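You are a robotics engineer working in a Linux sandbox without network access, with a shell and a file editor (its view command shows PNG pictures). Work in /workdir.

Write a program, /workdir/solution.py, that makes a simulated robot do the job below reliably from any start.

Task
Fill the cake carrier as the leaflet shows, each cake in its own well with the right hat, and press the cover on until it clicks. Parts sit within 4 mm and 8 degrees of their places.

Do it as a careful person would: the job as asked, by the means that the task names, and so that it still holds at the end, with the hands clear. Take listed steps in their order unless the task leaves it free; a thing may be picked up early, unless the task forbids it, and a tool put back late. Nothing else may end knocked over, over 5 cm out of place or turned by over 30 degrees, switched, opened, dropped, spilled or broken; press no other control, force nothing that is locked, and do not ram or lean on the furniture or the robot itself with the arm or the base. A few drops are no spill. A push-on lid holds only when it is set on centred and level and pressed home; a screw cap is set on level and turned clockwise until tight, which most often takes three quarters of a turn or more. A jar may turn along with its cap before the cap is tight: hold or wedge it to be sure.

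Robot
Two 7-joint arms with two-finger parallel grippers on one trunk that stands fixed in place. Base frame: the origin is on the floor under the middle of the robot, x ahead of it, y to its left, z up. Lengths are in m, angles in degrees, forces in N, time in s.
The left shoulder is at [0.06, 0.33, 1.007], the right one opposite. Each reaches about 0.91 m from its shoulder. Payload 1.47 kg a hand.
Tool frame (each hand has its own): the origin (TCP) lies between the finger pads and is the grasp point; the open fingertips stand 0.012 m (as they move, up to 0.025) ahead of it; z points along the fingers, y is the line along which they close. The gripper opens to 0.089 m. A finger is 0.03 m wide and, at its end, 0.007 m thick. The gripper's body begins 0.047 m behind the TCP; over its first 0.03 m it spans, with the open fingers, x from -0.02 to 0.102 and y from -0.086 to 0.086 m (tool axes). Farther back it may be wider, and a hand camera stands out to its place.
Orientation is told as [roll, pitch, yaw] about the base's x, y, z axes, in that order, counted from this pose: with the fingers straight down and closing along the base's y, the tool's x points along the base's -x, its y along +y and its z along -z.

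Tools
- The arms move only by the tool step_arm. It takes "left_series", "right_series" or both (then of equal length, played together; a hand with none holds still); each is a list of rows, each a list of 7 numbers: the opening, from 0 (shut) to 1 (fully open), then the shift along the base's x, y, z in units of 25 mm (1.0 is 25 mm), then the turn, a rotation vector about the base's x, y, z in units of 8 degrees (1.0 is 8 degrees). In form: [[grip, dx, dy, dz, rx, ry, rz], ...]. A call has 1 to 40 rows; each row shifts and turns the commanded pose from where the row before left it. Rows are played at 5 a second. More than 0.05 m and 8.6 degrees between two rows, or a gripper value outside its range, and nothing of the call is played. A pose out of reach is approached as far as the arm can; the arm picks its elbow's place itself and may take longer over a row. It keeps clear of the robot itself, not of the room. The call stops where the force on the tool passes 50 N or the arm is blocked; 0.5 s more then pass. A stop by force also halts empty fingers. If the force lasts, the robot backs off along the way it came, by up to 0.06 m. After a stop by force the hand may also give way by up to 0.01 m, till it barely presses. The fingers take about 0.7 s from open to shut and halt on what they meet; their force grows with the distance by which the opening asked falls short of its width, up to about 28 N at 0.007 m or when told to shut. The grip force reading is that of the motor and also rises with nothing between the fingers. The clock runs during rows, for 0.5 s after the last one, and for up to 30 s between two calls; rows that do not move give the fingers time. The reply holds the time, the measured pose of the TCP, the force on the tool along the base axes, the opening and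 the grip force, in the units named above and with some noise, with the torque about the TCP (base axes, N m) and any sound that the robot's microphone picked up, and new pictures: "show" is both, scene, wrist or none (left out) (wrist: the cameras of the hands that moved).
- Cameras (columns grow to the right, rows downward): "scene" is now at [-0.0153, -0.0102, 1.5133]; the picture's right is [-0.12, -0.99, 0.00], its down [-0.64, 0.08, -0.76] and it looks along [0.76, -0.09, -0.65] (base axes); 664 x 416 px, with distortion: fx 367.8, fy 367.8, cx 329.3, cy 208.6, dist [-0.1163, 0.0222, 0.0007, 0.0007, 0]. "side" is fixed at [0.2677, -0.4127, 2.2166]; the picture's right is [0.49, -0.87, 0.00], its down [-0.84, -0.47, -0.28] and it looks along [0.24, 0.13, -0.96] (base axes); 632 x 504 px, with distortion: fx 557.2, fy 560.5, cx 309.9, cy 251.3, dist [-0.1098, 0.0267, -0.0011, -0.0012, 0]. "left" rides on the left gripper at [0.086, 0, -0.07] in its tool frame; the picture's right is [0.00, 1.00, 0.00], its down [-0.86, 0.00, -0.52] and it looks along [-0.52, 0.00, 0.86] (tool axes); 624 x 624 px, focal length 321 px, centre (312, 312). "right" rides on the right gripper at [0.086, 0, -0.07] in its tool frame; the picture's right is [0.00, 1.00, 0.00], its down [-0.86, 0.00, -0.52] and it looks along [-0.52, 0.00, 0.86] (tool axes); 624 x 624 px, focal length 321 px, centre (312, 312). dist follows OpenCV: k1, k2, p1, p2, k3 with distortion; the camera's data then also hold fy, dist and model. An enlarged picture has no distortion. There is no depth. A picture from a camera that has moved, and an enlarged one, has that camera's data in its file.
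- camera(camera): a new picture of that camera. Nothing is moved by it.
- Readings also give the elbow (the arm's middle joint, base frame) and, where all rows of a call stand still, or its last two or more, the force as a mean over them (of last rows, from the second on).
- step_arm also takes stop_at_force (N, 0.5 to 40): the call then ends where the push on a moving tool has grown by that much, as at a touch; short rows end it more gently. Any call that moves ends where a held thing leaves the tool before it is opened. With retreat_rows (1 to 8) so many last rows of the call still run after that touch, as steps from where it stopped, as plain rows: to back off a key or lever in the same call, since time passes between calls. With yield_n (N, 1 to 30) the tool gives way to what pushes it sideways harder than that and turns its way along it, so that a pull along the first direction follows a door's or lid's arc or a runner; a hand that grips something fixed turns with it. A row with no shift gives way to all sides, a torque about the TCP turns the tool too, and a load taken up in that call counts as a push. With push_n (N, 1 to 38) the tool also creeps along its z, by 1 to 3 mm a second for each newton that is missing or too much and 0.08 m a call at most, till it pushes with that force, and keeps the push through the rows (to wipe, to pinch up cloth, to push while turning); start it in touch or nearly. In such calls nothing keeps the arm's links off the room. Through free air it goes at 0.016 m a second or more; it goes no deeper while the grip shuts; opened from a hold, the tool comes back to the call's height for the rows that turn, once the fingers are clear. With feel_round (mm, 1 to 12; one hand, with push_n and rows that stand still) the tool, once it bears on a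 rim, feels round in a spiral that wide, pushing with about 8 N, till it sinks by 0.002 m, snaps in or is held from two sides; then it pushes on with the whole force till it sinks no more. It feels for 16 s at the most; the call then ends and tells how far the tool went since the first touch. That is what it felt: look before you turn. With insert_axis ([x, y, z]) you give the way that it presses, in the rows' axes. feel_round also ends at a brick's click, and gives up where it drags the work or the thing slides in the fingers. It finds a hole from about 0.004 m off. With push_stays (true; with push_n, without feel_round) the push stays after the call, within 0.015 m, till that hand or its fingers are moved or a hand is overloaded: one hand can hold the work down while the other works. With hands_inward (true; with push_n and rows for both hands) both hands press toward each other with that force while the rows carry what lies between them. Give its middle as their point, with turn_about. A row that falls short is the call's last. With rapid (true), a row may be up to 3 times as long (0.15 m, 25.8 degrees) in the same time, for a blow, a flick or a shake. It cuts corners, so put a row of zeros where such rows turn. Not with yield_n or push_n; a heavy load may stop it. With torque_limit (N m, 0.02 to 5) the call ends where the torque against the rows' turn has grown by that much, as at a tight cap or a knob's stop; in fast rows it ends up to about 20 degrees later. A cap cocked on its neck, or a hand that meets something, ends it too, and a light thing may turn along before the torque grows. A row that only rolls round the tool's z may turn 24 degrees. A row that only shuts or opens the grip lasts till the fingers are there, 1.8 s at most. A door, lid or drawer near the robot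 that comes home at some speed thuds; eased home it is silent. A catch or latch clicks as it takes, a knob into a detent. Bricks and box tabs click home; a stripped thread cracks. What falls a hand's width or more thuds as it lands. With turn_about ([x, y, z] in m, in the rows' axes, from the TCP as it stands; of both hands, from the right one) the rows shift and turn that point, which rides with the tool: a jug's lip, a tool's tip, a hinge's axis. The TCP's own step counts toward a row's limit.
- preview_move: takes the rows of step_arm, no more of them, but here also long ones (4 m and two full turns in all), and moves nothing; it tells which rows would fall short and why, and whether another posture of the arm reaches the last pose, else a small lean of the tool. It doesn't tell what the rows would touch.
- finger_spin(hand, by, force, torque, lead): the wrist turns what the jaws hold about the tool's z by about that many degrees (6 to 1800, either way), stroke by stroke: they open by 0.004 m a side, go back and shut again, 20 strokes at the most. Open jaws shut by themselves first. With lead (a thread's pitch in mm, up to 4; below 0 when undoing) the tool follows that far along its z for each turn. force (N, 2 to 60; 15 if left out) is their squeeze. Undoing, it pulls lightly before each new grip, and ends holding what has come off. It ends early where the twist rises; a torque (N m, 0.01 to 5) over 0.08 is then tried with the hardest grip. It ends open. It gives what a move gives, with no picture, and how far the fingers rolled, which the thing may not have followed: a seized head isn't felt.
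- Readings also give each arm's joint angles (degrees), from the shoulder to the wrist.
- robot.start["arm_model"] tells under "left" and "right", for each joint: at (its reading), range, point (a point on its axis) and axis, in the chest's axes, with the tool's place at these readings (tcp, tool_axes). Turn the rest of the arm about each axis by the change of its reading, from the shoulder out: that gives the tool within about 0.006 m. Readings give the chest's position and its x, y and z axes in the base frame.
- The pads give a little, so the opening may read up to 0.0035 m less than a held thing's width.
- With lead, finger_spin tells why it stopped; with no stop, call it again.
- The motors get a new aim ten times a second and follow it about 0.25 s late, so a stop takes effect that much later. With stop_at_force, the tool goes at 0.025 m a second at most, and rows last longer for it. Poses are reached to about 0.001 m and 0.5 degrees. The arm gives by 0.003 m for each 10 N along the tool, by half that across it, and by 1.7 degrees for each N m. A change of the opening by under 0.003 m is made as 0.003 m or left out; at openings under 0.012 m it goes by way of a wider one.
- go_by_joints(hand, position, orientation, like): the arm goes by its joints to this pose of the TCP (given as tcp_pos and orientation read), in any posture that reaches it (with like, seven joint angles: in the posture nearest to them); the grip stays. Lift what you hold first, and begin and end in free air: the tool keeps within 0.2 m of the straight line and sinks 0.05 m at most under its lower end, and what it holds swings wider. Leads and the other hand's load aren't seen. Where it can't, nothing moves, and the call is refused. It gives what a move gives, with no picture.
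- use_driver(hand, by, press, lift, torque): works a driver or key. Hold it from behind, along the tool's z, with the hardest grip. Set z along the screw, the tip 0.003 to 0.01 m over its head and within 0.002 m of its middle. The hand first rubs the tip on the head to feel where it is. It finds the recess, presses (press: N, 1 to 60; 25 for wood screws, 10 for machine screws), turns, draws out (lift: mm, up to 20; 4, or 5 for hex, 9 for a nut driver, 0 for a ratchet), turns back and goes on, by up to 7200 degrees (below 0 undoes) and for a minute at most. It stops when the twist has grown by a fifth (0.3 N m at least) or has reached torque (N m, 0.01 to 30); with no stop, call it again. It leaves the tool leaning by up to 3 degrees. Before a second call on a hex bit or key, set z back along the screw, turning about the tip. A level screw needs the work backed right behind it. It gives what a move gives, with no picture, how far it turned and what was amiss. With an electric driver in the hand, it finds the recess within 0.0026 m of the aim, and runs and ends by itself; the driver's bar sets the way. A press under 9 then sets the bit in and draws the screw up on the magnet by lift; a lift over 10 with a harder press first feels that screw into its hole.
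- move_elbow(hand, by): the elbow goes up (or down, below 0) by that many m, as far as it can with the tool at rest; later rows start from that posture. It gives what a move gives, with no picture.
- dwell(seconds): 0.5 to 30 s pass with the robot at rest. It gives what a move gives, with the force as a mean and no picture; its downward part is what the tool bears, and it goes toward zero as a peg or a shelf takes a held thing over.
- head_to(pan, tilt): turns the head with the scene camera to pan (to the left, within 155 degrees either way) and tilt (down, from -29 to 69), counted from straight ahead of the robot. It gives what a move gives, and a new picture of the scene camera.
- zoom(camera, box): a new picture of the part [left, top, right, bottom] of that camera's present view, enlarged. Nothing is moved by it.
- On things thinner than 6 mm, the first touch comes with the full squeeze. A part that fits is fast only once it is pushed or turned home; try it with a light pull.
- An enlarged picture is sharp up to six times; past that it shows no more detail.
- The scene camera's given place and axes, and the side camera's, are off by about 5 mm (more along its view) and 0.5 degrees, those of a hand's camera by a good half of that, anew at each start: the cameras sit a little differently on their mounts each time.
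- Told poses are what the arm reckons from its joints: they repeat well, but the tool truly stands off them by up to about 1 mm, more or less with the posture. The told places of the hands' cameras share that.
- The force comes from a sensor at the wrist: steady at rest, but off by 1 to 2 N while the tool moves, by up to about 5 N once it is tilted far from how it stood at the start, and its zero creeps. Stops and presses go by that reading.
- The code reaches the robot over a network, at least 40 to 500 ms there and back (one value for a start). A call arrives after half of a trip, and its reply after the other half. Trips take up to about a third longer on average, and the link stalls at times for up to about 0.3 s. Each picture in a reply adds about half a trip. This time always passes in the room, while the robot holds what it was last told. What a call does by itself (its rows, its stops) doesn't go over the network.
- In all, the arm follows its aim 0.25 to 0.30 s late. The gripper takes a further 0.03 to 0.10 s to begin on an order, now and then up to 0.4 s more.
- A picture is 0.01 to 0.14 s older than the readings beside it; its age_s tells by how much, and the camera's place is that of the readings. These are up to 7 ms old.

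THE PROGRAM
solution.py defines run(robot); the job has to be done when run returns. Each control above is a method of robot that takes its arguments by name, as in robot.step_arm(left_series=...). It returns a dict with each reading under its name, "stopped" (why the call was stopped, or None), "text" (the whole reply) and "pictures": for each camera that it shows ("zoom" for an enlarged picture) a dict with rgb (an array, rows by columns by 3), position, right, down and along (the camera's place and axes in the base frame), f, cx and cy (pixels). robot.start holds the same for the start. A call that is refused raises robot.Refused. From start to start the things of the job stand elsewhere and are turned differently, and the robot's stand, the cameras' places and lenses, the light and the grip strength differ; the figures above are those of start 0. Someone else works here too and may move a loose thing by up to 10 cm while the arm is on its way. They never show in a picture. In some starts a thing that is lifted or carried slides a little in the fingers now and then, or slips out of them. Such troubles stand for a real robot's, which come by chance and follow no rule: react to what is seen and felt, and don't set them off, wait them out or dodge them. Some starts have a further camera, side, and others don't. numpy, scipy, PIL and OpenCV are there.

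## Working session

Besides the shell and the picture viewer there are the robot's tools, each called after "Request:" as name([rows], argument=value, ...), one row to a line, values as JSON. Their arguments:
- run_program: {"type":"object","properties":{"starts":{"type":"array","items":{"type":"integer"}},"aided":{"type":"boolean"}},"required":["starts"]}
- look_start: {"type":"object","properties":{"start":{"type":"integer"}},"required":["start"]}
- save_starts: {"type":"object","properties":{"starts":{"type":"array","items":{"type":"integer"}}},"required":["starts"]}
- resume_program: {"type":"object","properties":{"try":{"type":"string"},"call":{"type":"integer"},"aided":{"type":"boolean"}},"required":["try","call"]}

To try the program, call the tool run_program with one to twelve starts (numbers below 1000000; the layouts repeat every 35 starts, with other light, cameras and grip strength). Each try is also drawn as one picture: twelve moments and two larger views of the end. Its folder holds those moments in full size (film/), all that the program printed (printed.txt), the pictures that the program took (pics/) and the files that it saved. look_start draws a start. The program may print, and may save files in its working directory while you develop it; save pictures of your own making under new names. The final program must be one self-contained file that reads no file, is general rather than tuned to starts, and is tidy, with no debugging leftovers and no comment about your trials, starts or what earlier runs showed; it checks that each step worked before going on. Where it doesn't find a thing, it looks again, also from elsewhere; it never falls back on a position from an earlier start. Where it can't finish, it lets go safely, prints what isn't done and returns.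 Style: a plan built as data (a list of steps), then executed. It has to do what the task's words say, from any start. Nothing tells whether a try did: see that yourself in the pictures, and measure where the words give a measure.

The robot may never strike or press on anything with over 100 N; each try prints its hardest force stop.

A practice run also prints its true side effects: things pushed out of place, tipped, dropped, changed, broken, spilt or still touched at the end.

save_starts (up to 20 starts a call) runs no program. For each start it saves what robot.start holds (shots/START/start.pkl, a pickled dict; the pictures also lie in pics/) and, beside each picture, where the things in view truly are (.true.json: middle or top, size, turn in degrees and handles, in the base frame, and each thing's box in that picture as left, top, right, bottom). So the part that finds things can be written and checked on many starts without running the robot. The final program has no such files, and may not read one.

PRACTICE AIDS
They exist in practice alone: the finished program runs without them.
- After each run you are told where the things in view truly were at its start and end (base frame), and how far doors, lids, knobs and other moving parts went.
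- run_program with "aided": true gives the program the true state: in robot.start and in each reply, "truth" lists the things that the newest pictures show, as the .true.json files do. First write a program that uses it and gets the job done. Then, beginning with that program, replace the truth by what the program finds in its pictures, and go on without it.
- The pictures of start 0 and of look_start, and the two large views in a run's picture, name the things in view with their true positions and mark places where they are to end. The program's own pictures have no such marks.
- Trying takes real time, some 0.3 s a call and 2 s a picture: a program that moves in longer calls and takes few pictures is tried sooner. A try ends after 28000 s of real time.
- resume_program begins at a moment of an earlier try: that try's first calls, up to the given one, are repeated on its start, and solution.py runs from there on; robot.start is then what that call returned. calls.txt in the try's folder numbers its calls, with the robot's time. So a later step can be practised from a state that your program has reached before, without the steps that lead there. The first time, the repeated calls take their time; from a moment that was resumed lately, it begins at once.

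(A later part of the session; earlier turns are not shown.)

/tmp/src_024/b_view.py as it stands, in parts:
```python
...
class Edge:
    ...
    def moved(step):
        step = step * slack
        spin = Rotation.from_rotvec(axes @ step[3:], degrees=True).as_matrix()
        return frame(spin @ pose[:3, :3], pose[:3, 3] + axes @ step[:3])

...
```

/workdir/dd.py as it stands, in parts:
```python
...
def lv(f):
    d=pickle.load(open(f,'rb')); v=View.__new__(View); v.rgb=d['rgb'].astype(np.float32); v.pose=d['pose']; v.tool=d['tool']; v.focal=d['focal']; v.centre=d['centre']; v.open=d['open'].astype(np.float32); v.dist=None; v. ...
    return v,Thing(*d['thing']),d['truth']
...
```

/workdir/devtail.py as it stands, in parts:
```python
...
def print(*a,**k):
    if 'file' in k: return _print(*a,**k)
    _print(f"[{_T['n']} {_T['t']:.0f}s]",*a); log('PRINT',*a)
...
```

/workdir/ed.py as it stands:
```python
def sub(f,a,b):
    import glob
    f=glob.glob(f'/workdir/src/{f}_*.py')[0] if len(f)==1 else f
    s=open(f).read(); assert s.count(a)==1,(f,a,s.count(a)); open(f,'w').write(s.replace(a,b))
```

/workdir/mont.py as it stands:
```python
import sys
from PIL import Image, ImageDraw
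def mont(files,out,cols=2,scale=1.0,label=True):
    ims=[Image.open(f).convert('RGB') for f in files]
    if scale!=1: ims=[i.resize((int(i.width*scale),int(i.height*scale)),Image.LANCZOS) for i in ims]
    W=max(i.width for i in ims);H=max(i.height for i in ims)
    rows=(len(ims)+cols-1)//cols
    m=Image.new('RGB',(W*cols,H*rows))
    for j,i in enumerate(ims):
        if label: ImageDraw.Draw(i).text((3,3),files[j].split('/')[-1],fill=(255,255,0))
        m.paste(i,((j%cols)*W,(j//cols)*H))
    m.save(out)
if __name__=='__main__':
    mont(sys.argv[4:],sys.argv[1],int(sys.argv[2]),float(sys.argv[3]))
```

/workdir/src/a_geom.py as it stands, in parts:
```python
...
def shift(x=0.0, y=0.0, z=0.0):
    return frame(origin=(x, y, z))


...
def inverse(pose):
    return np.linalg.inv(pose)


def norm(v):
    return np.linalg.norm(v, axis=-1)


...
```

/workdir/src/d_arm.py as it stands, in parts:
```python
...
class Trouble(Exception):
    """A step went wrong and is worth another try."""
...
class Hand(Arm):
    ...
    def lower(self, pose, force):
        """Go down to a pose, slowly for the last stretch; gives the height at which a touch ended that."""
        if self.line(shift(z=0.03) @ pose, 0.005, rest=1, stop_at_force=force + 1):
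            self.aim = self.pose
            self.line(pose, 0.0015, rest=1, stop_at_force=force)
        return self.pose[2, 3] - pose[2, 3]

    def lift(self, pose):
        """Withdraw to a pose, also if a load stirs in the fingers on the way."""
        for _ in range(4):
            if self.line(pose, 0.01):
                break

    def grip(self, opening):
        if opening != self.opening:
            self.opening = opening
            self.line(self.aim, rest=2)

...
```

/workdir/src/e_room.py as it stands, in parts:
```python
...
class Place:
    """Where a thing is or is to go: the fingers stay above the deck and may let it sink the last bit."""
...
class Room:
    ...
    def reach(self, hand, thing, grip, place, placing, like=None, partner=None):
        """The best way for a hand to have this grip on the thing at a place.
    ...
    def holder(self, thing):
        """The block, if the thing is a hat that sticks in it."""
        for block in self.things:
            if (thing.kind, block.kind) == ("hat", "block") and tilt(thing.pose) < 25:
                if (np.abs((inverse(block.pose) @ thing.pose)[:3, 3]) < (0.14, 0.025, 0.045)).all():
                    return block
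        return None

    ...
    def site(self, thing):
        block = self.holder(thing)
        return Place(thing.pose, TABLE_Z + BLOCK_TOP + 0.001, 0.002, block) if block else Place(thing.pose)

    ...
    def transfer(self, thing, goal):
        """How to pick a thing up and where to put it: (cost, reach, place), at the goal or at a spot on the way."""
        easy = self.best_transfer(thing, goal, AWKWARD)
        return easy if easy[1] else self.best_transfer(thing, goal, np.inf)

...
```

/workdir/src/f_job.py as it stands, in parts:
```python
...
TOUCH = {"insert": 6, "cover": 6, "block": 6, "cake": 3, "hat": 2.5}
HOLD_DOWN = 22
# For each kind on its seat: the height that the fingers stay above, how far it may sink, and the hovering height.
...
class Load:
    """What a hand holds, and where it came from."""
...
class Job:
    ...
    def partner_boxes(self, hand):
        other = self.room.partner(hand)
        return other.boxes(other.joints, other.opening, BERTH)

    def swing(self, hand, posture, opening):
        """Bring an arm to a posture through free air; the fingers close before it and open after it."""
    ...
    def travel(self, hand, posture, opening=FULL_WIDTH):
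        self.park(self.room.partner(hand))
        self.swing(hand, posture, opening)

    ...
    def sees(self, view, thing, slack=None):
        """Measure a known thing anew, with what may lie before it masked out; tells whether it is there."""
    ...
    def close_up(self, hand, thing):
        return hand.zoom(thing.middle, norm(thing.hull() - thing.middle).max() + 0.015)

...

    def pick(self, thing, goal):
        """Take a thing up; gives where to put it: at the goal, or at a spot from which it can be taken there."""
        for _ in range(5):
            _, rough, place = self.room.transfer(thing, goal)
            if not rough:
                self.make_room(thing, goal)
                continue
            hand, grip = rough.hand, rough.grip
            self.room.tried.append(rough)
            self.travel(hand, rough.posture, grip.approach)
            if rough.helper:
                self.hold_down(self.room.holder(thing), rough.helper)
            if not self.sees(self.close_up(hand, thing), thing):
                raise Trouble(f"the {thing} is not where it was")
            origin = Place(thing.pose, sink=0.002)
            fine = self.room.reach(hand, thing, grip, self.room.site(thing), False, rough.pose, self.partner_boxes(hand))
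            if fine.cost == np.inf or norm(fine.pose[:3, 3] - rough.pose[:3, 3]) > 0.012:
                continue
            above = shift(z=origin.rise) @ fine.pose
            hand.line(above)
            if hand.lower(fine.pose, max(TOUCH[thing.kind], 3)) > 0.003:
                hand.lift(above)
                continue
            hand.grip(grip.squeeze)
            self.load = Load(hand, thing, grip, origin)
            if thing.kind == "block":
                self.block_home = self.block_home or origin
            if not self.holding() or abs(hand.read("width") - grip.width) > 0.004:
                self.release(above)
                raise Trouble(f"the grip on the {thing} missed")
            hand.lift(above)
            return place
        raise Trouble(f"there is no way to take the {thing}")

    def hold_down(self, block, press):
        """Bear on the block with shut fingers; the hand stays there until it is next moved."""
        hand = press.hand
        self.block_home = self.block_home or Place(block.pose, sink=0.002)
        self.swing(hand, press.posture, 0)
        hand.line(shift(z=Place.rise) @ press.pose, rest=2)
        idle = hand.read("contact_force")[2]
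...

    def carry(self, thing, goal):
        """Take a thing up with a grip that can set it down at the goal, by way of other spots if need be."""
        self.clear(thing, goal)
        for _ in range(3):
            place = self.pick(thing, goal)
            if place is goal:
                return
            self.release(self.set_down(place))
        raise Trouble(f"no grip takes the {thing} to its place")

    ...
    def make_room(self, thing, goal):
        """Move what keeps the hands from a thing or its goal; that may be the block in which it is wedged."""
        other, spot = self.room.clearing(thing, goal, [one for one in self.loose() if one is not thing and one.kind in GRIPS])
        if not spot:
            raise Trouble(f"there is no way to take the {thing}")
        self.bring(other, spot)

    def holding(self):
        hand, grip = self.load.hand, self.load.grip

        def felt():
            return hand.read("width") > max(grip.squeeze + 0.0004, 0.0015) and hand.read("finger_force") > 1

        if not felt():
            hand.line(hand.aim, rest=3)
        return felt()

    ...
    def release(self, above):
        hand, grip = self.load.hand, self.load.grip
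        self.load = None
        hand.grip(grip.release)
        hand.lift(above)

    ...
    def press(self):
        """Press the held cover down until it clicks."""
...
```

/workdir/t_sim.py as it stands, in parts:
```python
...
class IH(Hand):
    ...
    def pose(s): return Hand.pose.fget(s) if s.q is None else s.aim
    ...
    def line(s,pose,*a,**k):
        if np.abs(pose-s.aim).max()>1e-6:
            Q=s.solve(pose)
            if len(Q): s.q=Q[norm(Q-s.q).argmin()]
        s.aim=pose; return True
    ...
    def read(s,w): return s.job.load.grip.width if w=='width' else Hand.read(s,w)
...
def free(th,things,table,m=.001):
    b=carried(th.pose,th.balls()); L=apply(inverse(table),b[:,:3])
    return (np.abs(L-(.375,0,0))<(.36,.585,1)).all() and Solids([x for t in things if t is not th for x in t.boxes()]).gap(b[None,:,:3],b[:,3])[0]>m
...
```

Request:
resume_program(try="025_start6", call=380, aided=true)

```text
start 6: the program ran to its end; ended at 757 s after 20 calls; force stops 0; side effects: pc block is still touched; picture: runs/027_start6/film.png
truly, at the start (base frame, m): teal carrier base middle [0.625, -0.177, 0.751], turned -95.0 degrees; white six well insert middle [0.737, 0.141, 0.761], turned -93.0 degrees; lemon bite cake middle [0.604, 0.128, 0.767], turned -95.0 degrees; blue hat pick middle [0.509, -0.379, 0.78], turned -171.0 degrees; red velvet bite cake middle [0.504, 0.212, 0.767], turned -120.0 degrees; green hat pick middle [0.445, -0.615, 0.757], turned 158.0 degrees; chocolate bite cake middle [0.611, 0.215, 0.767], turned -95.0 degrees; pink hat pick middle [0.639, -0.701, 0.75], turned 155.0 degrees; chocolate bite cake middle [0.596, 0.04, 0.767], turned -95.0 degrees; pink hat pick middle [0.717, -0.277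, 0.758], turned 107.0 degrees; red velvet bite cake middle [0.487, -0.035, 0.763], turned 102.0 degrees; green hat pick middle [0.418, -0.421, 0.751], turned -44.0 degrees; lemon bite cake middle [0.522, 0.135, 0.767], turned -95.0 degrees; blue hat pick middle [0.786, -0.38, 0.751], turned 60.0 degrees; clear carrier cover middle [0.647, -0.471, 0.811], turned -97.0 degrees; pick block middle [0.491, -0.451, 0.752], turned -101.0 degrees
truly, at the end (base frame, m): teal carrier base middle [0.626, -0.178, 0.751], turned -94.0 degrees; white six well insert middle [0.626, -0.177, 0.765], turned -94.0 degrees; lemon bite cake middle [0.66, -0.257, 0.767], turned 173.0 degrees; blue hat pick middle [0.501, -0.389, 0.78], turned -165.0 degrees; red velvet bite cake middle [0.588, -0.174, 0.767], turned -84.0 degrees; green hat pick middle [0.667, -0.181, 0.806], turned 55.0 degrees; chocolate bite cake middle [0.672, -0.105, 0.767], turned -131.0 degrees; pink hat pick middle [0.673, -0.105, 0.806], turned -48.0 degrees; chocolate bite cake middle [0.581, -0.251, 0.767], turned -163.0 degrees; pink hat pick middle [0.873, -0.453, 0.75], turned 34.0 degrees; red velvet bite cake middle [0.667, -0.181, 0.767], turned 62.0 degrees; green hat pick middle [0.418, -0.421, 0.751], turned -44.0 degrees; lemon bite cake middle [0.594, -0.099, 0.767], turned -60.0 degrees; blue hat pick middle [0.786, -0.38, 0.751], turned 60.0 degrees; clear carrier cover middle [0.647, -0.471, 0.811], turned -97.0 degrees; pick block middle [0.492, -0.463, 0.752], turned -95.0 degrees
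[0. 0. 0.] [0. 0. 0.] [0.7, 2.7, 0.0] 0.0244 25.2  [('blue', [0.51, -0.379, 0.78], -170.0, 1), ('pick', [0.493, -0.451, 0.752], -100.0, 0)]
[-2.   0.4  0. ] [-0.7  0.6  0.3] [2.8, 1.3, 0.1] 0.0244 25.4  
[-3.9  0.7  0. ] [-1.4  1.2  0.3] [3.9, 0.7, -0.1] 0.0244 25.3  [('blue', [0.51, -0.379, 0.78], -170.0, 1), ('pick', [0.493, -0.451, 0.752], -100.0, 0)]
[-5.9  1.   0. ] [-1.9  2.1  0.2] [5.0, 0.5, -0.4] 0.0241 25.0  
[-7.9  1.4  0. ] [-3.1  2.4  0.5] [7.1, 1.1, 0.0] 0.0244 25.2  [('blue', [0.509, -0.379, 0.78], -170.0, 1), ('pick', [0.493, -0.452, 0.752], -100.0, 0)]
[-9.8  1.8  0. ] [-3.8  2.6  0.3] [8.6, 0.7, -0.1] 0.0244 25.7  
[-11.8   2.1   0. ] [-4.7  3.1  0.3] [9.4, -0.1, -0.2] 0.0244 25.8  [('blue', [0.507, -0.379, 0.78], -170.0, 2), ('pick', [0.492, -0.452, 0.752], -100.0, 0)]
[-13.8   2.4   0. ] [-6.9  3.8  0.5] [9.7, 1.5, -0.1] 0.0241 26.0  
[-15.8   2.8   0. ] [-16.2   3.1   0.3] [-0.6, 1.4, -0.7] 0.0165 1.3 stopped in row 5 (left hand): the held thing left the tool; the commanded pose is now the measured one [('blue', [0.5, -0.388, 0.78], -165.0, 2), ('pick', [0.492, -0.462, 0.752], -95.0, 0)]
[-17.7   3.2   0. ] [-18.3   4.6   0.8] [-0.9, 1.1, -0.4] 0.0165 1.2  
[-19.7   3.5   0. ] [-20.6   4.5   1.1] [-1.0, 1.7, -0.2] 0.0165 1.3  [('blue', [0.5, -0.388, 0.78], -165.0, 2), ('pick', [0.492, -0.462, 0.752], -95.0, 0)]
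[-21.7   3.9   0. ] [-22.2   5.4   1.8] [-0.8, 1.2, -0.4] 0.0165 1.0  
[-23.6   4.2   0. ] [-23.6   4.6   1.6] [-0.7, 1.0, -0.2] 0.0165 1.0  [('blue', [0.5, -0.389, 0.78], -165.0, 2), ('pick', [0.492, -0.462, 0.752], -95.0, 0)]
[-13.8   2.4   0. ] [-14.7   3.1   1.4] [-1.0, 1.0, 0.0] 0.0165 1.0  [('blue', [0.501, -0.389, 0.78], -165.0, 2), ('pick', [0.492, -0.463, 0.752], -95.0, 0)]
[-13.8   2.4   3. ] [-14.8   3.4   4.8] [-0.9, 1.0, 0.0] 0.0165 1.3  
[-13.8   2.4   6. ] [-14.8   3.3   7.6] [-0.7, 1.3, -0.3] 0.0165 1.0  
[-13.8   2.4   9. ] [-14.9   3.2  10.6] [-1.0, 1.3, -0.3] 0.0165 1.3  [('blue', [0.501, -0.389, 0.78], -165.0, 2), ('pick', [0.492, -0.463, 0.752], -95.0, 0)]
[-13.8   2.4  12. ] [-14.8   3.   13.2] [-0.9, 1.3, -0.1] 0.0165 1.2  
[-13.8   2.4  15. ] [-14.    3.   16.3] [-0.8, 1.2, -0.1] 0.0165 1.3  
[-13.8   2.4  18. ] [-14.    3.   19.1] [-1.1, 1.4, -0.1] 0.0165 0.9  [('blue', [0.501, -0.389, 0.78], -165.0, 1), ('pick', [0.492, -0.463, 0.752], -95.0, 0)]
```

```bash
cd /workdir && cat > a.py <<'E'
from dd import *
for r in ('025_start6','025_start17'):
  for f in sorted(glob.glob(f'runs/{r}/v/*sees_block.pkl')):
    g=glob.glob(f[:-len('sees_block.pkl')]+'closer*.pkl')
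    if not g: continue
    _,b,_=lv(f); v,h,_=lv(g[0]); d=inverse(b.pose)@h.pose
    print(f,(d[:3,3]*1000).round(1),np.degrees(d[:2,2]).round(1))
E
python a.py; grep "! .*left the tool\|! .*passed\|! .*blocked" runs/025_start{6,17}/log.txt | cut -c1-130; ls runs/025_start17/v/*hold*hat.jpg | head -3; python mont.py /tmp/m.png 3 0.7 $(ls runs/025_start17/v/*hold*hat.jpg | head -1) $(ls runs/025_start17/v/*sees_green_hat.jpg | head -1) runs/025_start17/v/0441*.jpg
```

```text
runs/025_start6/v/0039_sees_block.pkl [74.1 -4.  24.4] [-0.3  0.1]
runs/025_start6/v/0107_sees_block.pkl [74.1 -4.  24.5] [-0.3  0.2]
runs/025_start6/v/0414_sees_block.pkl [74.1 -4.2 26. ] [-0.  -2.5]
runs/025_start6/v/0480_sees_block.pkl [74.  -4.2 25.5] [-0.2 -1.8]
runs/025_start6/v/0544_sees_block.pkl [74.1 -3.8 26. ] [-0.1 -1.2]
runs/025_start17/v/0022_sees_block.pkl [-118.1   -9.2   22.4] [-0.6 -0.2]
runs/025_start17/v/0031_sees_block.pkl [24.4 -0.1 23.5] [-0.1  0. ]
runs/025_start17/v/0473_sees_block.pkl [-118.1   -8.9   23.3] [-0.  -0.8]
runs/025_start17/v/0523_sees_block.pkl [-118.1   -8.9   24.3] [-0.1 -1.5]
runs/025_start17/v/0574_sees_block.pkl [-118.    -8.9   24.4] [-0.  -1.4]
runs/025_start6/log.txt:[242 458s]   ! step_arm stopped in row 3 (left hand): the held thing left the tool; the commanded pose is 
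runs/025_start6/log.txt:[381 722s]   ! step_arm stopped in row 8 (left hand): the arm was blocked; the commanded pose is now the m
runs/025_start6/log.txt:[382 725s]   ! step_arm stopped in row 8 (left hand): the arm was blocked; the commanded pose is now the m
runs/025_start6/log.txt:[383 728s]   ! step_arm stopped in row 6 (left hand): the arm was blocked; the commanded pose is now the m
runs/025_start6/log.txt:[384 729s]   ! step_arm stopped in row 5 (left hand): the held thing left the tool; the commanded pose is 
runs/025_start6/log.txt:[449 850s]   ! step_arm stopped in row 8 (left hand): the held thing left the tool; the commanded pose is 
runs/025_start6/log.txt:[514 971s]   ! step_arm stopped in row 6 (right hand): the force on the tool passed its limit at 63 N (the
runs/025_start6/log.txt:[578 1091s]   ! step_arm stopped in row 5 (right hand): the force on the tool passed its limit at 54 N (th
runs/025_start17/log.txt:[446 755s]   ! step_arm stopped in row 4 (left hand): the held thing left the tool; the commanded pose is
runs/025_start17/log.txt:[496 838s]   ! step_arm stopped in row 3 (right hand): the force on the tool passed its limit at 50 N (th
runs/025_start17/log.txt:[547 923s]   ! step_arm stopped in row 5 (left hand): the held thing left the tool; the commanded pose is
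runs/025_start17/log.txt:[598 1009s]   ! step_arm stopped in row 4 (left hand): the held thing left the tool; the commanded pose i
runs/025_start17/v/0224_hold_pink_hat.jpg
runs/025_start17/v/0245_hold_pink_hat.jpg
runs/025_start17/v/0270_hold_green_hat.jpg
```

View /tmp/m.png

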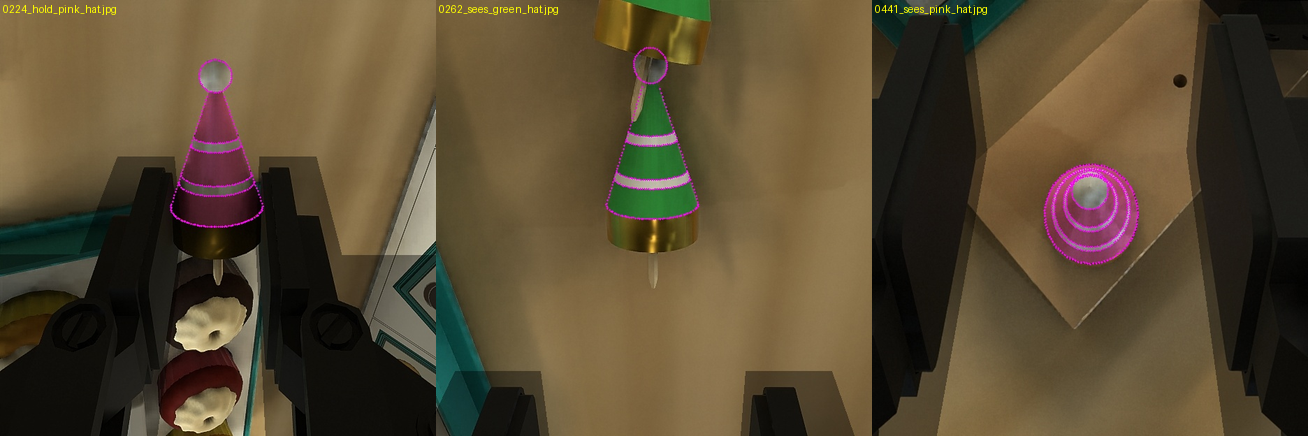

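```bash
cd /workdir && cat > solution.py <<'E'
import numpy as np
np.set_printoptions(precision=4,suppress=True)
def run(robot):
    g=.017/.0888; p0=np.array(robot.start['left_tcp_pos']); tot=0
    r=robot.step_arm(right_series=[[0,0,0,-.1,0,0,0]]*2+[[0]*7]*2)
    for i in range(36):
        F=-r['left_contact_force'][2]; d=float(np.clip((20-F)*.6,-2,5)); tot+=d
        r=robot.step_arm(left_series=[[g,0,0,d/25/3,0,0,0]]*3+[[g,0,0,0,0,0,0]]*7,**({'show':'wrist'} if i%3==2 else {}))
        T=[(t['name'][:4],t['centre'],t['yaw'],t['tilt']) for t in r.get('truth',[]) if ('blue hat' in t['name'] and t['centre'][0]<.6) or 'block' in t['name']]
        z=(np.array(r['left_tcp_pos'])-p0)*1000
        if i%3==2 or r['stopped']: print(round(r['time_s']),round(tot,1),z.round(1),r['left_contact_force'],r['left_width'],r['right_contact_force'][2],r['stopped'] or '',T)
        if r['stopped'] or z[2]>35: break
E
```

```text
(no output)
```

Request:
resume_program(try="025_start6", call=380, aided=true)

```text
start 6: the program ran to its end; ended at 742 s after 9 calls; force stops 0; side effects: pc block is still touched; picture: runs/028_start6/film.png
truly, at the start (base frame, m): teal carrier base middle [0.625, -0.177, 0.751], turned -95.0 degrees; white six well insert middle [0.737, 0.141, 0.761], turned -93.0 degrees; lemon bite cake middle [0.604, 0.128, 0.767], turned -95.0 degrees; blue hat pick middle [0.509, -0.379, 0.78], turned -171.0 degrees; red velvet bite cake middle [0.504, 0.212, 0.767], turned -120.0 degrees; green hat pick middle [0.445, -0.615, 0.757], turned 158.0 degrees; chocolate bite cake middle [0.611, 0.215, 0.767], turned -95.0 degrees; pink hat pick middle [0.639, -0.701, 0.75], turned 155.0 degrees; chocolate bite cake middle [0.596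, 0.04, 0.767], turned -95.0 degrees; pink hat pick middle [0.717, -0.277, 0.758], turned 107.0 degrees; red velvet bite cake middle [0.487, -0.035, 0.763], turned 102.0 degrees; green hat pick middle [0.418, -0.421, 0.751], turned -44.0 degrees; lemon bite cake middle [0.522, 0.135, 0.767], turned -95.0 degrees; blue hat pick middle [0.786, -0.38, 0.751], turned 60.0 degrees; clear carrier cover middle [0.647, -0.471, 0.811], turned -97.0 degrees; pick block middle [0.491, -0.451, 0.752], turned -101.0 degrees
truly, at the end (base frame, m): teal carrier base middle [0.626, -0.178, 0.751], turned -94.0 degrees; white six well insert middle [0.626, -0.177, 0.765], turned -94.0 degrees; lemon bite cake middle [0.66, -0.257, 0.767], turned 173.0 degrees; blue hat pick middle [0.511, -0.382, 0.782], turned -171.0 degrees; red velvet bite cake middle [0.588, -0.174, 0.767], turned -84.0 degrees; green hat pick middle [0.667, -0.181, 0.806], turned 55.0 degrees; chocolate bite cake middle [0.672, -0.105, 0.767], turned -131.0 degrees; pink hat pick middle [0.673, -0.105, 0.806], turned -48.0 degrees; chocolate bite cake middle [0.581, -0.251, 0.767], turned -163.0 degrees; pink hat pick middle [0.873, -0.453, 0.75], turned 34.0 degrees; red velvet bite cake middle [0.667, -0.181, 0.767], turned 62.0 degrees; green hat pick middle [0.418, -0.421, 0.751], turned -44.0 degrees; lemon bite cake middle [0.594, -0.099, 0.767], turned -60.0 degrees; blue hat pick middle [0.786, -0.38, 0.751], turned 60.0 degrees; clear carrier cover middle [0.647, -0.471, 0.811], turned -97.0 degrees; pick block middle [0.495, -0.454, 0.752], turned -101.0 degrees
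729 15.0 [0.2 1.1 3.2] [3.9, -0.8, -12.7] 0.0244 35.6  [('blue', [0.511, -0.379, 0.781], -171.0, 0), ('pick', [0.494, -0.451, 0.752], -100.0, 0)]
737 24.2 [-1.8  1.9  6.3] [4.2, -2.0, -16.5] 0.0241 36.3  [('blue', [0.509, -0.379, 0.782], -170.0, 3), ('pick', [0.494, -0.452, 0.752], -100.0, 0)]
742 28.8 [-0.4 -0.7 29.2] [-1.2, 0.8, -0.1] 0.0172 1.6 stopped in row 4 (left hand): the held thing left the tool; the commanded pose is now the measured one [('blue', [0.511, -0.382, 0.782], -171.0, 3), ('pick', [0.495, -0.454, 0.752], -101.0, 0)]
```

```bash
cd /workdir && cat > solution.py <<'E'
import numpy as np
np.set_printoptions(precision=4,suppress=True)
def run(robot):
    p0=np.array(robot.start['left_tcp_pos'])
    r=robot.step_arm(right_series=[[0,0,0,-.1,0,0,0]]*2+[[0]*7]*2)
    def mv(g,d,n=7,**k): return robot.step_arm(left_series=[[g/.0888,0,0,d/25/3,0,0,0]]*3+[[g/.0888,0,0,0,0,0,0]]*n,**k)
    for c in range(7):
        tot=0; r=mv(.012,0,3)
        for i in range(6):
            F=-r['left_contact_force'][2]; d=float(np.clip((15-F)*.8,-2,10)); tot+=d
            r=mv(.012,d,**({'show':'wrist'} if i==5 else {}))
            if r['stopped']: print(r['stopped']); return
        T=[(t['name'][:4],t['centre'],t['yaw'],t['tilt']) for t in r.get('truth',[]) if ('blue hat' in t['name'] and t['centre'][0]<.6) or 'block' in t['name']]
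        z=(np.array(r['left_tcp_pos'])-p0)*1000
        print(round(r['time_s']),round(tot,1),z.round(1),r['left_contact_force'],r['left_width'],r['left_finger_force'],r['right_contact_force'][2],T)
        if z[2]>25: break
        mv(.012,-(tot-z[2]),2); mv(.034,0,2); mv(.034,-z[2],2)
E
```

```text
(no output)
```

Request:
resume_program(try="025_start6", call=380, aided=true)

```text
start 6: the program ran to its end; ended at 816 s after 38 calls; force stops 0; side effects: pc block is still touched; pc hat0 is still touched; picture: runs/029_start6/film.png
truly, at the start (base frame, m): teal carrier base middle [0.625, -0.177, 0.751], turned -95.0 degrees; white six well insert middle [0.737, 0.141, 0.761], turned -93.0 degrees; lemon bite cake middle [0.604, 0.128, 0.767], turned -95.0 degrees; blue hat pick middle [0.509, -0.379, 0.78], turned -171.0 degrees; red velvet bite cake middle [0.504, 0.212, 0.767], turned -120.0 degrees; green hat pick middle [0.445, -0.615, 0.757], turned 158.0 degrees; chocolate bite cake middle [0.611, 0.215, 0.767], turned -95.0 degrees; pink hat pick middle [0.639, -0.701, 0.75], turned 155.0 degrees; chocolate bite cake middle [0.596, 0.04, 0.767], turned -95.0 degrees; pink hat pick middle [0.717, -0.277, 0.758], turned 107.0 degrees; red velvet bite cake middle [0.487, -0.035, 0.763], turned 102.0 degrees; green hat pick middle [0.418, -0.421, 0.751], turned -44.0 degrees; lemon bite cake middle [0.522, 0.135, 0.767], turned -95.0 degrees; blue hat pick middle [0.786, -0.38, 0.751], turned 60.0 degrees; clear carrier cover middle [0.647, -0.471, 0.811], turned -97.0 degrees; pick block middle [0.491, -0.451, 0.752], turned -101.0 degrees
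truly, at the end (base frame, m): teal carrier base middle [0.626, -0.178, 0.751], turned -94.0 degrees; white six well insert middle [0.626, -0.177, 0.765], turned -94.0 degrees; lemon bite cake middle [0.66, -0.257, 0.767], turned 173.0 degrees; blue hat pick middle [0.51, -0.381, 0.838], turned -171.0 degrees; red velvet bite cake middle [0.588, -0.174, 0.767], turned -84.0 degrees; green hat pick middle [0.667, -0.181, 0.806], turned 55.0 degrees; chocolate bite cake middle [0.672, -0.105, 0.767], turned -131.0 degrees; pink hat pick middle [0.673, -0.105, 0.806], turned -48.0 degrees; chocolate bite cake middle [0.581, -0.251, 0.767], turned -163.0 degrees; pink hat pick middle [0.873, -0.453, 0.75], turned 34.0 degrees; red velvet bite cake middle [0.667, -0.181, 0.767], turned 62.0 degrees; green hat pick middle [0.418, -0.421, 0.751], turned -44.0 degrees; lemon bite cake middle [0.594, -0.099, 0.767], turned -60.0 degrees; blue hat pick middle [0.786, -0.38, 0.751], turned 60.0 degrees; clear carrier cover middle [0.647, -0.471, 0.811], turned -97.0 degrees; pick block middle [0.495, -0.452, 0.752], turned -101.0 degrees
739 20.2 [-1.7  1.7  5.6] [3.1, -0.7, -15.3] 0.0241 24.9 36.5 [('blue', [0.509, -0.379, 0.782], -170.0, 1), ('pick', [0.493, -0.451, 0.752], -100.0, 0)]
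765 15.0 [-1.   0.9  4.8] [1.2, 2.3, -14.7] 0.0244 28.1 35.5 [('blue', [0.51, -0.379, 0.784], -170.0, 1), ('pick', [0.494, -0.452, 0.752], -100.0, 0)]
790 18.9 [-1.7  1.8  4.9] [1.2, 1.1, -14.9] 0.0241 28.1 34.4 [('blue', [0.51, -0.38, 0.786], -170.0, 0), ('pick', [0.495, -0.453, 0.752], -100.0, 0)]
815 60.0 [-0.9 -0.5 58.8] [-0.9, 1.2, 0.0] 0.0231 27.3 33.4 [('blue', [0.51, -0.381, 0.838], -171.0, 0), ('pick', [0.495, -0.452, 0.752], -101.0, 0)]
```

```bash
cd /workdir; cat > a.py <<'E'
from ed import sub
s=open('src/f_job.py').read()
a=s.index('    def pick(self'); b=s.index('    def carry(self')
s=s[:a]+'''    def pick(self, thing, goal):
        """Take a thing up; gives where to put it: at the goal, or at a spot from which it can be taken there."""
        for _ in range(5):
            _, rough, place = self.room.transfer(thing, goal)
            if not rough:
                self.make_room(thing, goal)
                continue
            self.room.tried.append(rough)
            self.travel(rough.hand, rough.posture, rough.grip.approach)
            take = self.draw_out if rough.helper else self.seize
            if take(thing, rough):
                rough.hand.lift(shift(z=Place.rise) @ rough.hand.aim)
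                return place
        raise Trouble(f"there is no way to take the {thing}")

    def seize(self, thing, rough):
        """From above a thing, measure it, go down and grip it; tells whether the chosen way was still free."""
        hand, grip = rough.hand, rough.grip
        if not self.sees(self.close_up(hand, thing), thing):
            raise Trouble(f"the {thing} is not where it was")
        origin = Place(thing.pose, sink=0.002)
        fine = self.room.reach(hand, thing, grip, self.room.site(thing), False, rough.pose, self.partner_boxes(hand))
        if fine.cost == np.inf or norm(fine.pose[:3, 3] - rough.pose[:3, 3]) > 0.012:
            return False
        above = shift(z=origin.rise) @ fine.pose
        hand.line(above)
        if hand.lower(fine.pose, max(TOUCH[thing.kind], 3)) > 0.003:
            hand.lift(above)
            return False
        hand.grip(grip.squeeze)
        self.load = Load(hand, thing, grip, origin)
        if thing.kind == "block":
            self.block_home = self.block_home or origin
        if not self.holding() or abs(hand.read("width") - grip.width) > 0.004:
            self.release(above)
            raise Trouble(f"the grip on the {thing} missed")
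        return True

    def hold_down(self, block, press):
        """Bear on the block with shut fingers; the hand stays there until it is next moved."""
        hand = press.hand
        self.block_home = self.block_home or Place(block.pose, sink=0.002)
        self.swing(hand, press.posture, 0)
        hand.line(shift(z=Place.rise) @ press.pose, rest=2)
        idle = hand.read("contact_force")[2]
        if abs(hand.lower(shift(z=-0.01) @ press.pose, 4) - 0.01) > 0.005:
            raise Trouble(f"the {block} is not where it was")
        for _ in range(6):
            hand.bear(idle + HOLD_DOWN)

    def draw_out(self, hat, rough):
        """Ease a wedged hat out of the block with a gentle, steady pull, gripping it anew as it comes."""
        hand = rough.hand
        self.hold_down(self.room.holder(hat), rough.helper)
        for _ in range(12):
            if not self.seize(hat, rough):
                return False
            hand.grip(PULL_SQUEEZE)
            start, idle = hand.pose, hand.read("contact_force")[2]
            for _ in range(10):
                hand.bear(idle - PULL)
                if not self.holding():
                    break
                if hand.pose[2, 3] > start[2, 3] + 0.018:
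                    return True
            hand.line(hand.pose, 0.004)
            self.release(shift(z=Place.rise) @ start)
        raise Trouble(f"the {hat} does not come out of the block")

'''+s[b:]
open('src/f_job.py','w').write(s)
sub('f','HOLD_DOWN = 22','# To draw a wedged hat out: the forces on the block and on the hat, and the opening that grips it.\nHOLD_DOWN, PULL, PULL_SQUEEZE = 33, 15, 0.012')
sub('d','''    def grip(self, opening):''','''    def bear(self, force):
        """A small step up or down that brings the upward force on the tool nearer to this one."""
        step = np.clip(0.0004 * (self.read("contact_force")[2] - force), -0.005, 0.005)
        self.line(shift(z=step) @ self.aim, 0.002, rest=4)

    def grip(self, opening):''')
sub('f','''        if not felt():
            hand.line(hand.aim, rest=3)
        return felt()''','''        for _ in range(2):
            if not felt():
                hand.line(hand.aim, rest=3)
        return felt()''')
E
python a.py; ls runs/024_start8/v | awk -F_ '$1>=405 && $1<=530' | grep "pink.*jpg" | tr '\n' ' '; awk -F'[][ ]' '$2>=478 && $2<=530' runs/024_start8/log.txt | grep -v -e guesses -e found -e closer | cut -c1-170; python mont.py /tmp/m.png 3 0.7 runs/024_start8/v/0414*.jpg runs/024_start8/v/0449*.jpg $(ls runs/024_start8/v/044*closer_pink*.jpg | head -1)
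```

```text
0414_sees_pink_hat.jpg 0435_sees_pink_hat.jpg 0440_closer_pink_hat.jpg 0449_sees_pink_hat.jpg 0470_sees_pink_hat.jpg 0475_closer_pink_hat.jpg 0484_sees_pink_hat.jpg 0493_MISShold_pink_hat.jpg 0502_sees_pink_hat.jpg 0511_hold_pink_hat.jpg 0520_sees_pink_hat.jpg [480 926s] DO pink hat
[480 926s]   transfer pink hat [ 0.45  -0.367  0.753] 7.0 right lean 105 w0.003 cost 5.0 tool-tilt 29 via [ 0.705 -0.034  0.754]
[484 935s]   sees True pink hat q0.81 at [ 0.453 -0.378  0.751] tilt 103 err [ 0.8 -0.9  0.6] ttilt 103
[487 944s]   lower short 0.9 xy [0.2 0.1] ang 0.2 F [0.5 0.1 0. ] w 0.0117
[493 954s]   hold False pink hat q0.81 at [ 0.692 -0.027  0.83 ] tilt 103 err [ 0.6 -0.6  0.3] ttilt 103 shift [0. 0. 0.] [0. 0. 0.] w 0.0024 24.4
[496 964s]   lower short 0.9 xy [-0.2 -0.4] ang 0.1 F [0.4 0.3 0.6] w 0.0024
[498 968s]   transfer pink hat [ 0.701 -0.032  0.753] 1.8 right lean 66 w0.024 cost 1.1 tool-tilt 37 
[502 975s]   sees True pink hat q0.94 at [ 0.692 -0.026  0.75 ] tilt 104 err [ 1.3 -0.6 -0.6] ttilt 104
[505 984s]   lower short 0.9 xy [-0.1 -0.4] ang 0.5 F [ 0.5 -0.2  0. ] w 0.0381
[511 994s]   hold True pink hat q0.66 at [ 0.548 -0.097  0.893] tilt 0 err [ 1.1 -1.5 -1.1] ttilt 1 shift [0.8 0.2 0.7] [-0.  -0.3  1.1] w 0.024 14.8
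[513 995s]   sees True chocolate cake q0.36 at [ 0.547 -0.099  0.767] tilt 0 err [ 1.3 -1.8  0. ] ttilt 0
[516 1005s]   lower short -0.7 xy [-0.2 -0.4] ang 0.0 F [0.4 0.5 0. ] w 0.024
[520 1010s]   sees True pink hat q0.94 at [ 0.547 -0.1    0.807] tilt 0 err [ 0.9 -2.2  1.5] ttilt 0
[525 1018s]   sees True cover q0.65 at [ 0.851 -0.466  0.811] tilt 0 err [-0.5 -1.4  0. ] ttilt 0 dyaw -0.3
[525 1018s] DO blue hat
[525 1018s]   transfer blue hat [ 0.644 -0.391  0.753] 3.2 right lean 92 w0.024 cost 0.4 tool-tilt 10 via [ 0.577 -0.351  0.754]
[529 1027s]   sees True blue hat q0.94 at [ 0.635 -0.391  0.751] tilt 103 err [ 0.7 -0.  -0.5] ttilt 104
```

View /tmp/m.png

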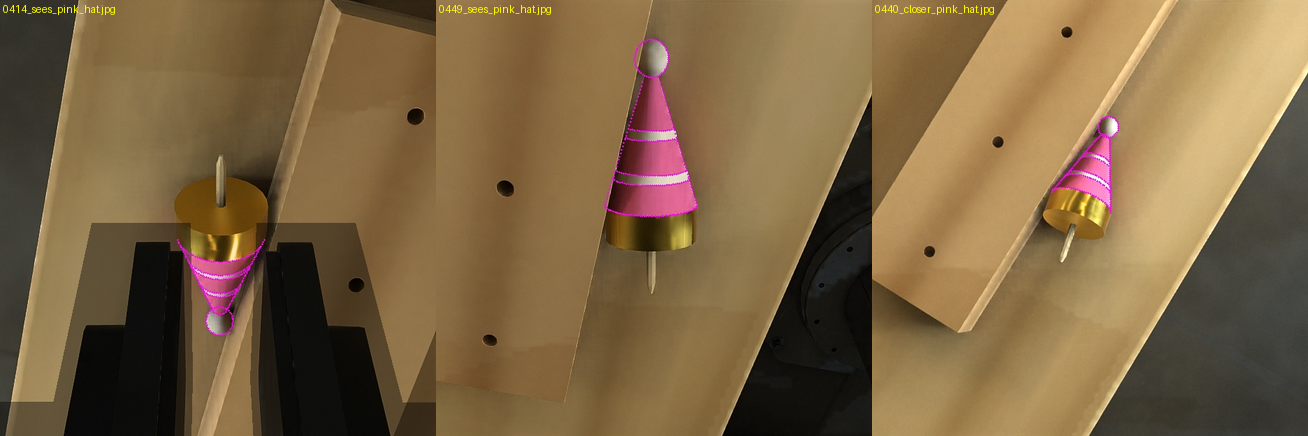

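```bash
cd /workdir && grep -e "insert" runs/024_start12/log.txt | cut -c1-200 | tail -12; ls runs/024_start12/pics | sed -n '25,50p' | tr '\n' ' '; cat $(ls runs/024_start12/pics/*.json | sed -n 20p) | head -c 700; grep calib runs/024_start12/log.txt
```

```text
[86 149s]   transfer insert [0.746 0.105 0.749] 0.6 left lean 25 w0.06 cost 0.3 tool-tilt 25 
[91 158s]   sees False insert q0.31 at [0.746 0.105 0.761] tilt 0 err [  4.4  -1.3 -16. ] ttilt 7 dyaw 1.8
[91 158s] PRINT the insert is not where it was
[105 176s]   guesses  insert [([0.745, 0.105, 0.749], 0.33)]
[105 176s] PRINT no insert is to be seen
[118 195s]   guesses  insert [([0.746, 0.106, 0.749], 0.37)]
[118 195s]   found insert q0.37 at [0.746 0.106 0.761] tilt 0 err [  4.   -0.1 -16. ] ttilt 7 dyaw 1.1
[138 233s] DO insert
[138 233s]   transfer insert [0.746 0.106 0.749] 0.8 right lean 35 w0.06 cost 0.4 tool-tilt 35 
[142 239s]   sees False insert q0.30 at [0.746 0.106 0.761] tilt 0 err [  4.   -0.1 -16. ] ttilt 7 dyaw 1.1
[142 239s] PRINT the insert is not where it was
[145 244s] PRINT Not in place: insert, lemon cake, red velvet cake, chocolate cake, chocolate cake, red velvet cake, lemon cake, pink hat, green hat, blue hat, blue hat, green hat, pink hat, cover
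033_zoom.json 033_zoom.png 038_zoom.json 038_zoom.png 043_zoom.json 043_zoom.png 047_zoom.json 047_zoom.png 053_zoom.json 053_zoom.png 070_right.json 070_right.png 073_left.json 073_left.png 075_left.json 075_left.png 079_right.json 079_right.png 083_zoom.json 083_zoom.png 087_zoom.json 087_zoom.png 090_zoom.json 090_zoom.png 094_zoom.json 094_zoom.png {"position": [0.6291, 0.0321, 1.1847], "right": [-0.0899, -0.9959, 0.0026], "down": [-0.963, 0.0862, -0.2554], "along": [0.254, -0.0255, -0.9669], "f": 320.9, "cx": 312.0, "cy": 312.0, "age_s": 0.019}[11 20s]   calib left [-2.2 -0.1  3.8] [1.0082 0.9955 1.0152]
[11 20s]   calib right [ 3.3  0.1 -0.1] [0.8197 0.788  0.7649]
```

```bash
cd /workdir && ls && cat build.sh && wc -l src/*.py
```

```text
F.pkl
a.py
b.py
build.sh
dd.py
devlib.py
devtail.py
dl.py
dv.py
ed.py
exp.py
exp2.py
exp_hat.py
kin.py
mont.py
pics
refine.py
runs
shots
sim.sh
solution.py
src
start0
stats.py
t4.py
t5.py
t_find.py
t_plan.py
t_sim.py
t_start.py
t_state.py
t_table.py
tab.py
tables.pkl
#!/bin/sh
# build.sh [final]
cd /workdir
python - "$1" <<'P'
import glob,sys
s='\n\n'.join(open(f).read().strip('\n')+'\n' for f in sorted(glob.glob('src/*.py')))
if sys.argv[1]!='final': s+=open('devtail.py').read()
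compile(s,'solution.py','exec'); open('solution.py','w').write(s)
P
wc -l solution.py
   97 src/a_geom.py
  209 src/b_view.py
  248 src/c_things.py
  346 src/d_arm.py
  315 src/e_room.py
  547 src/f_job.py
 1762 total
```

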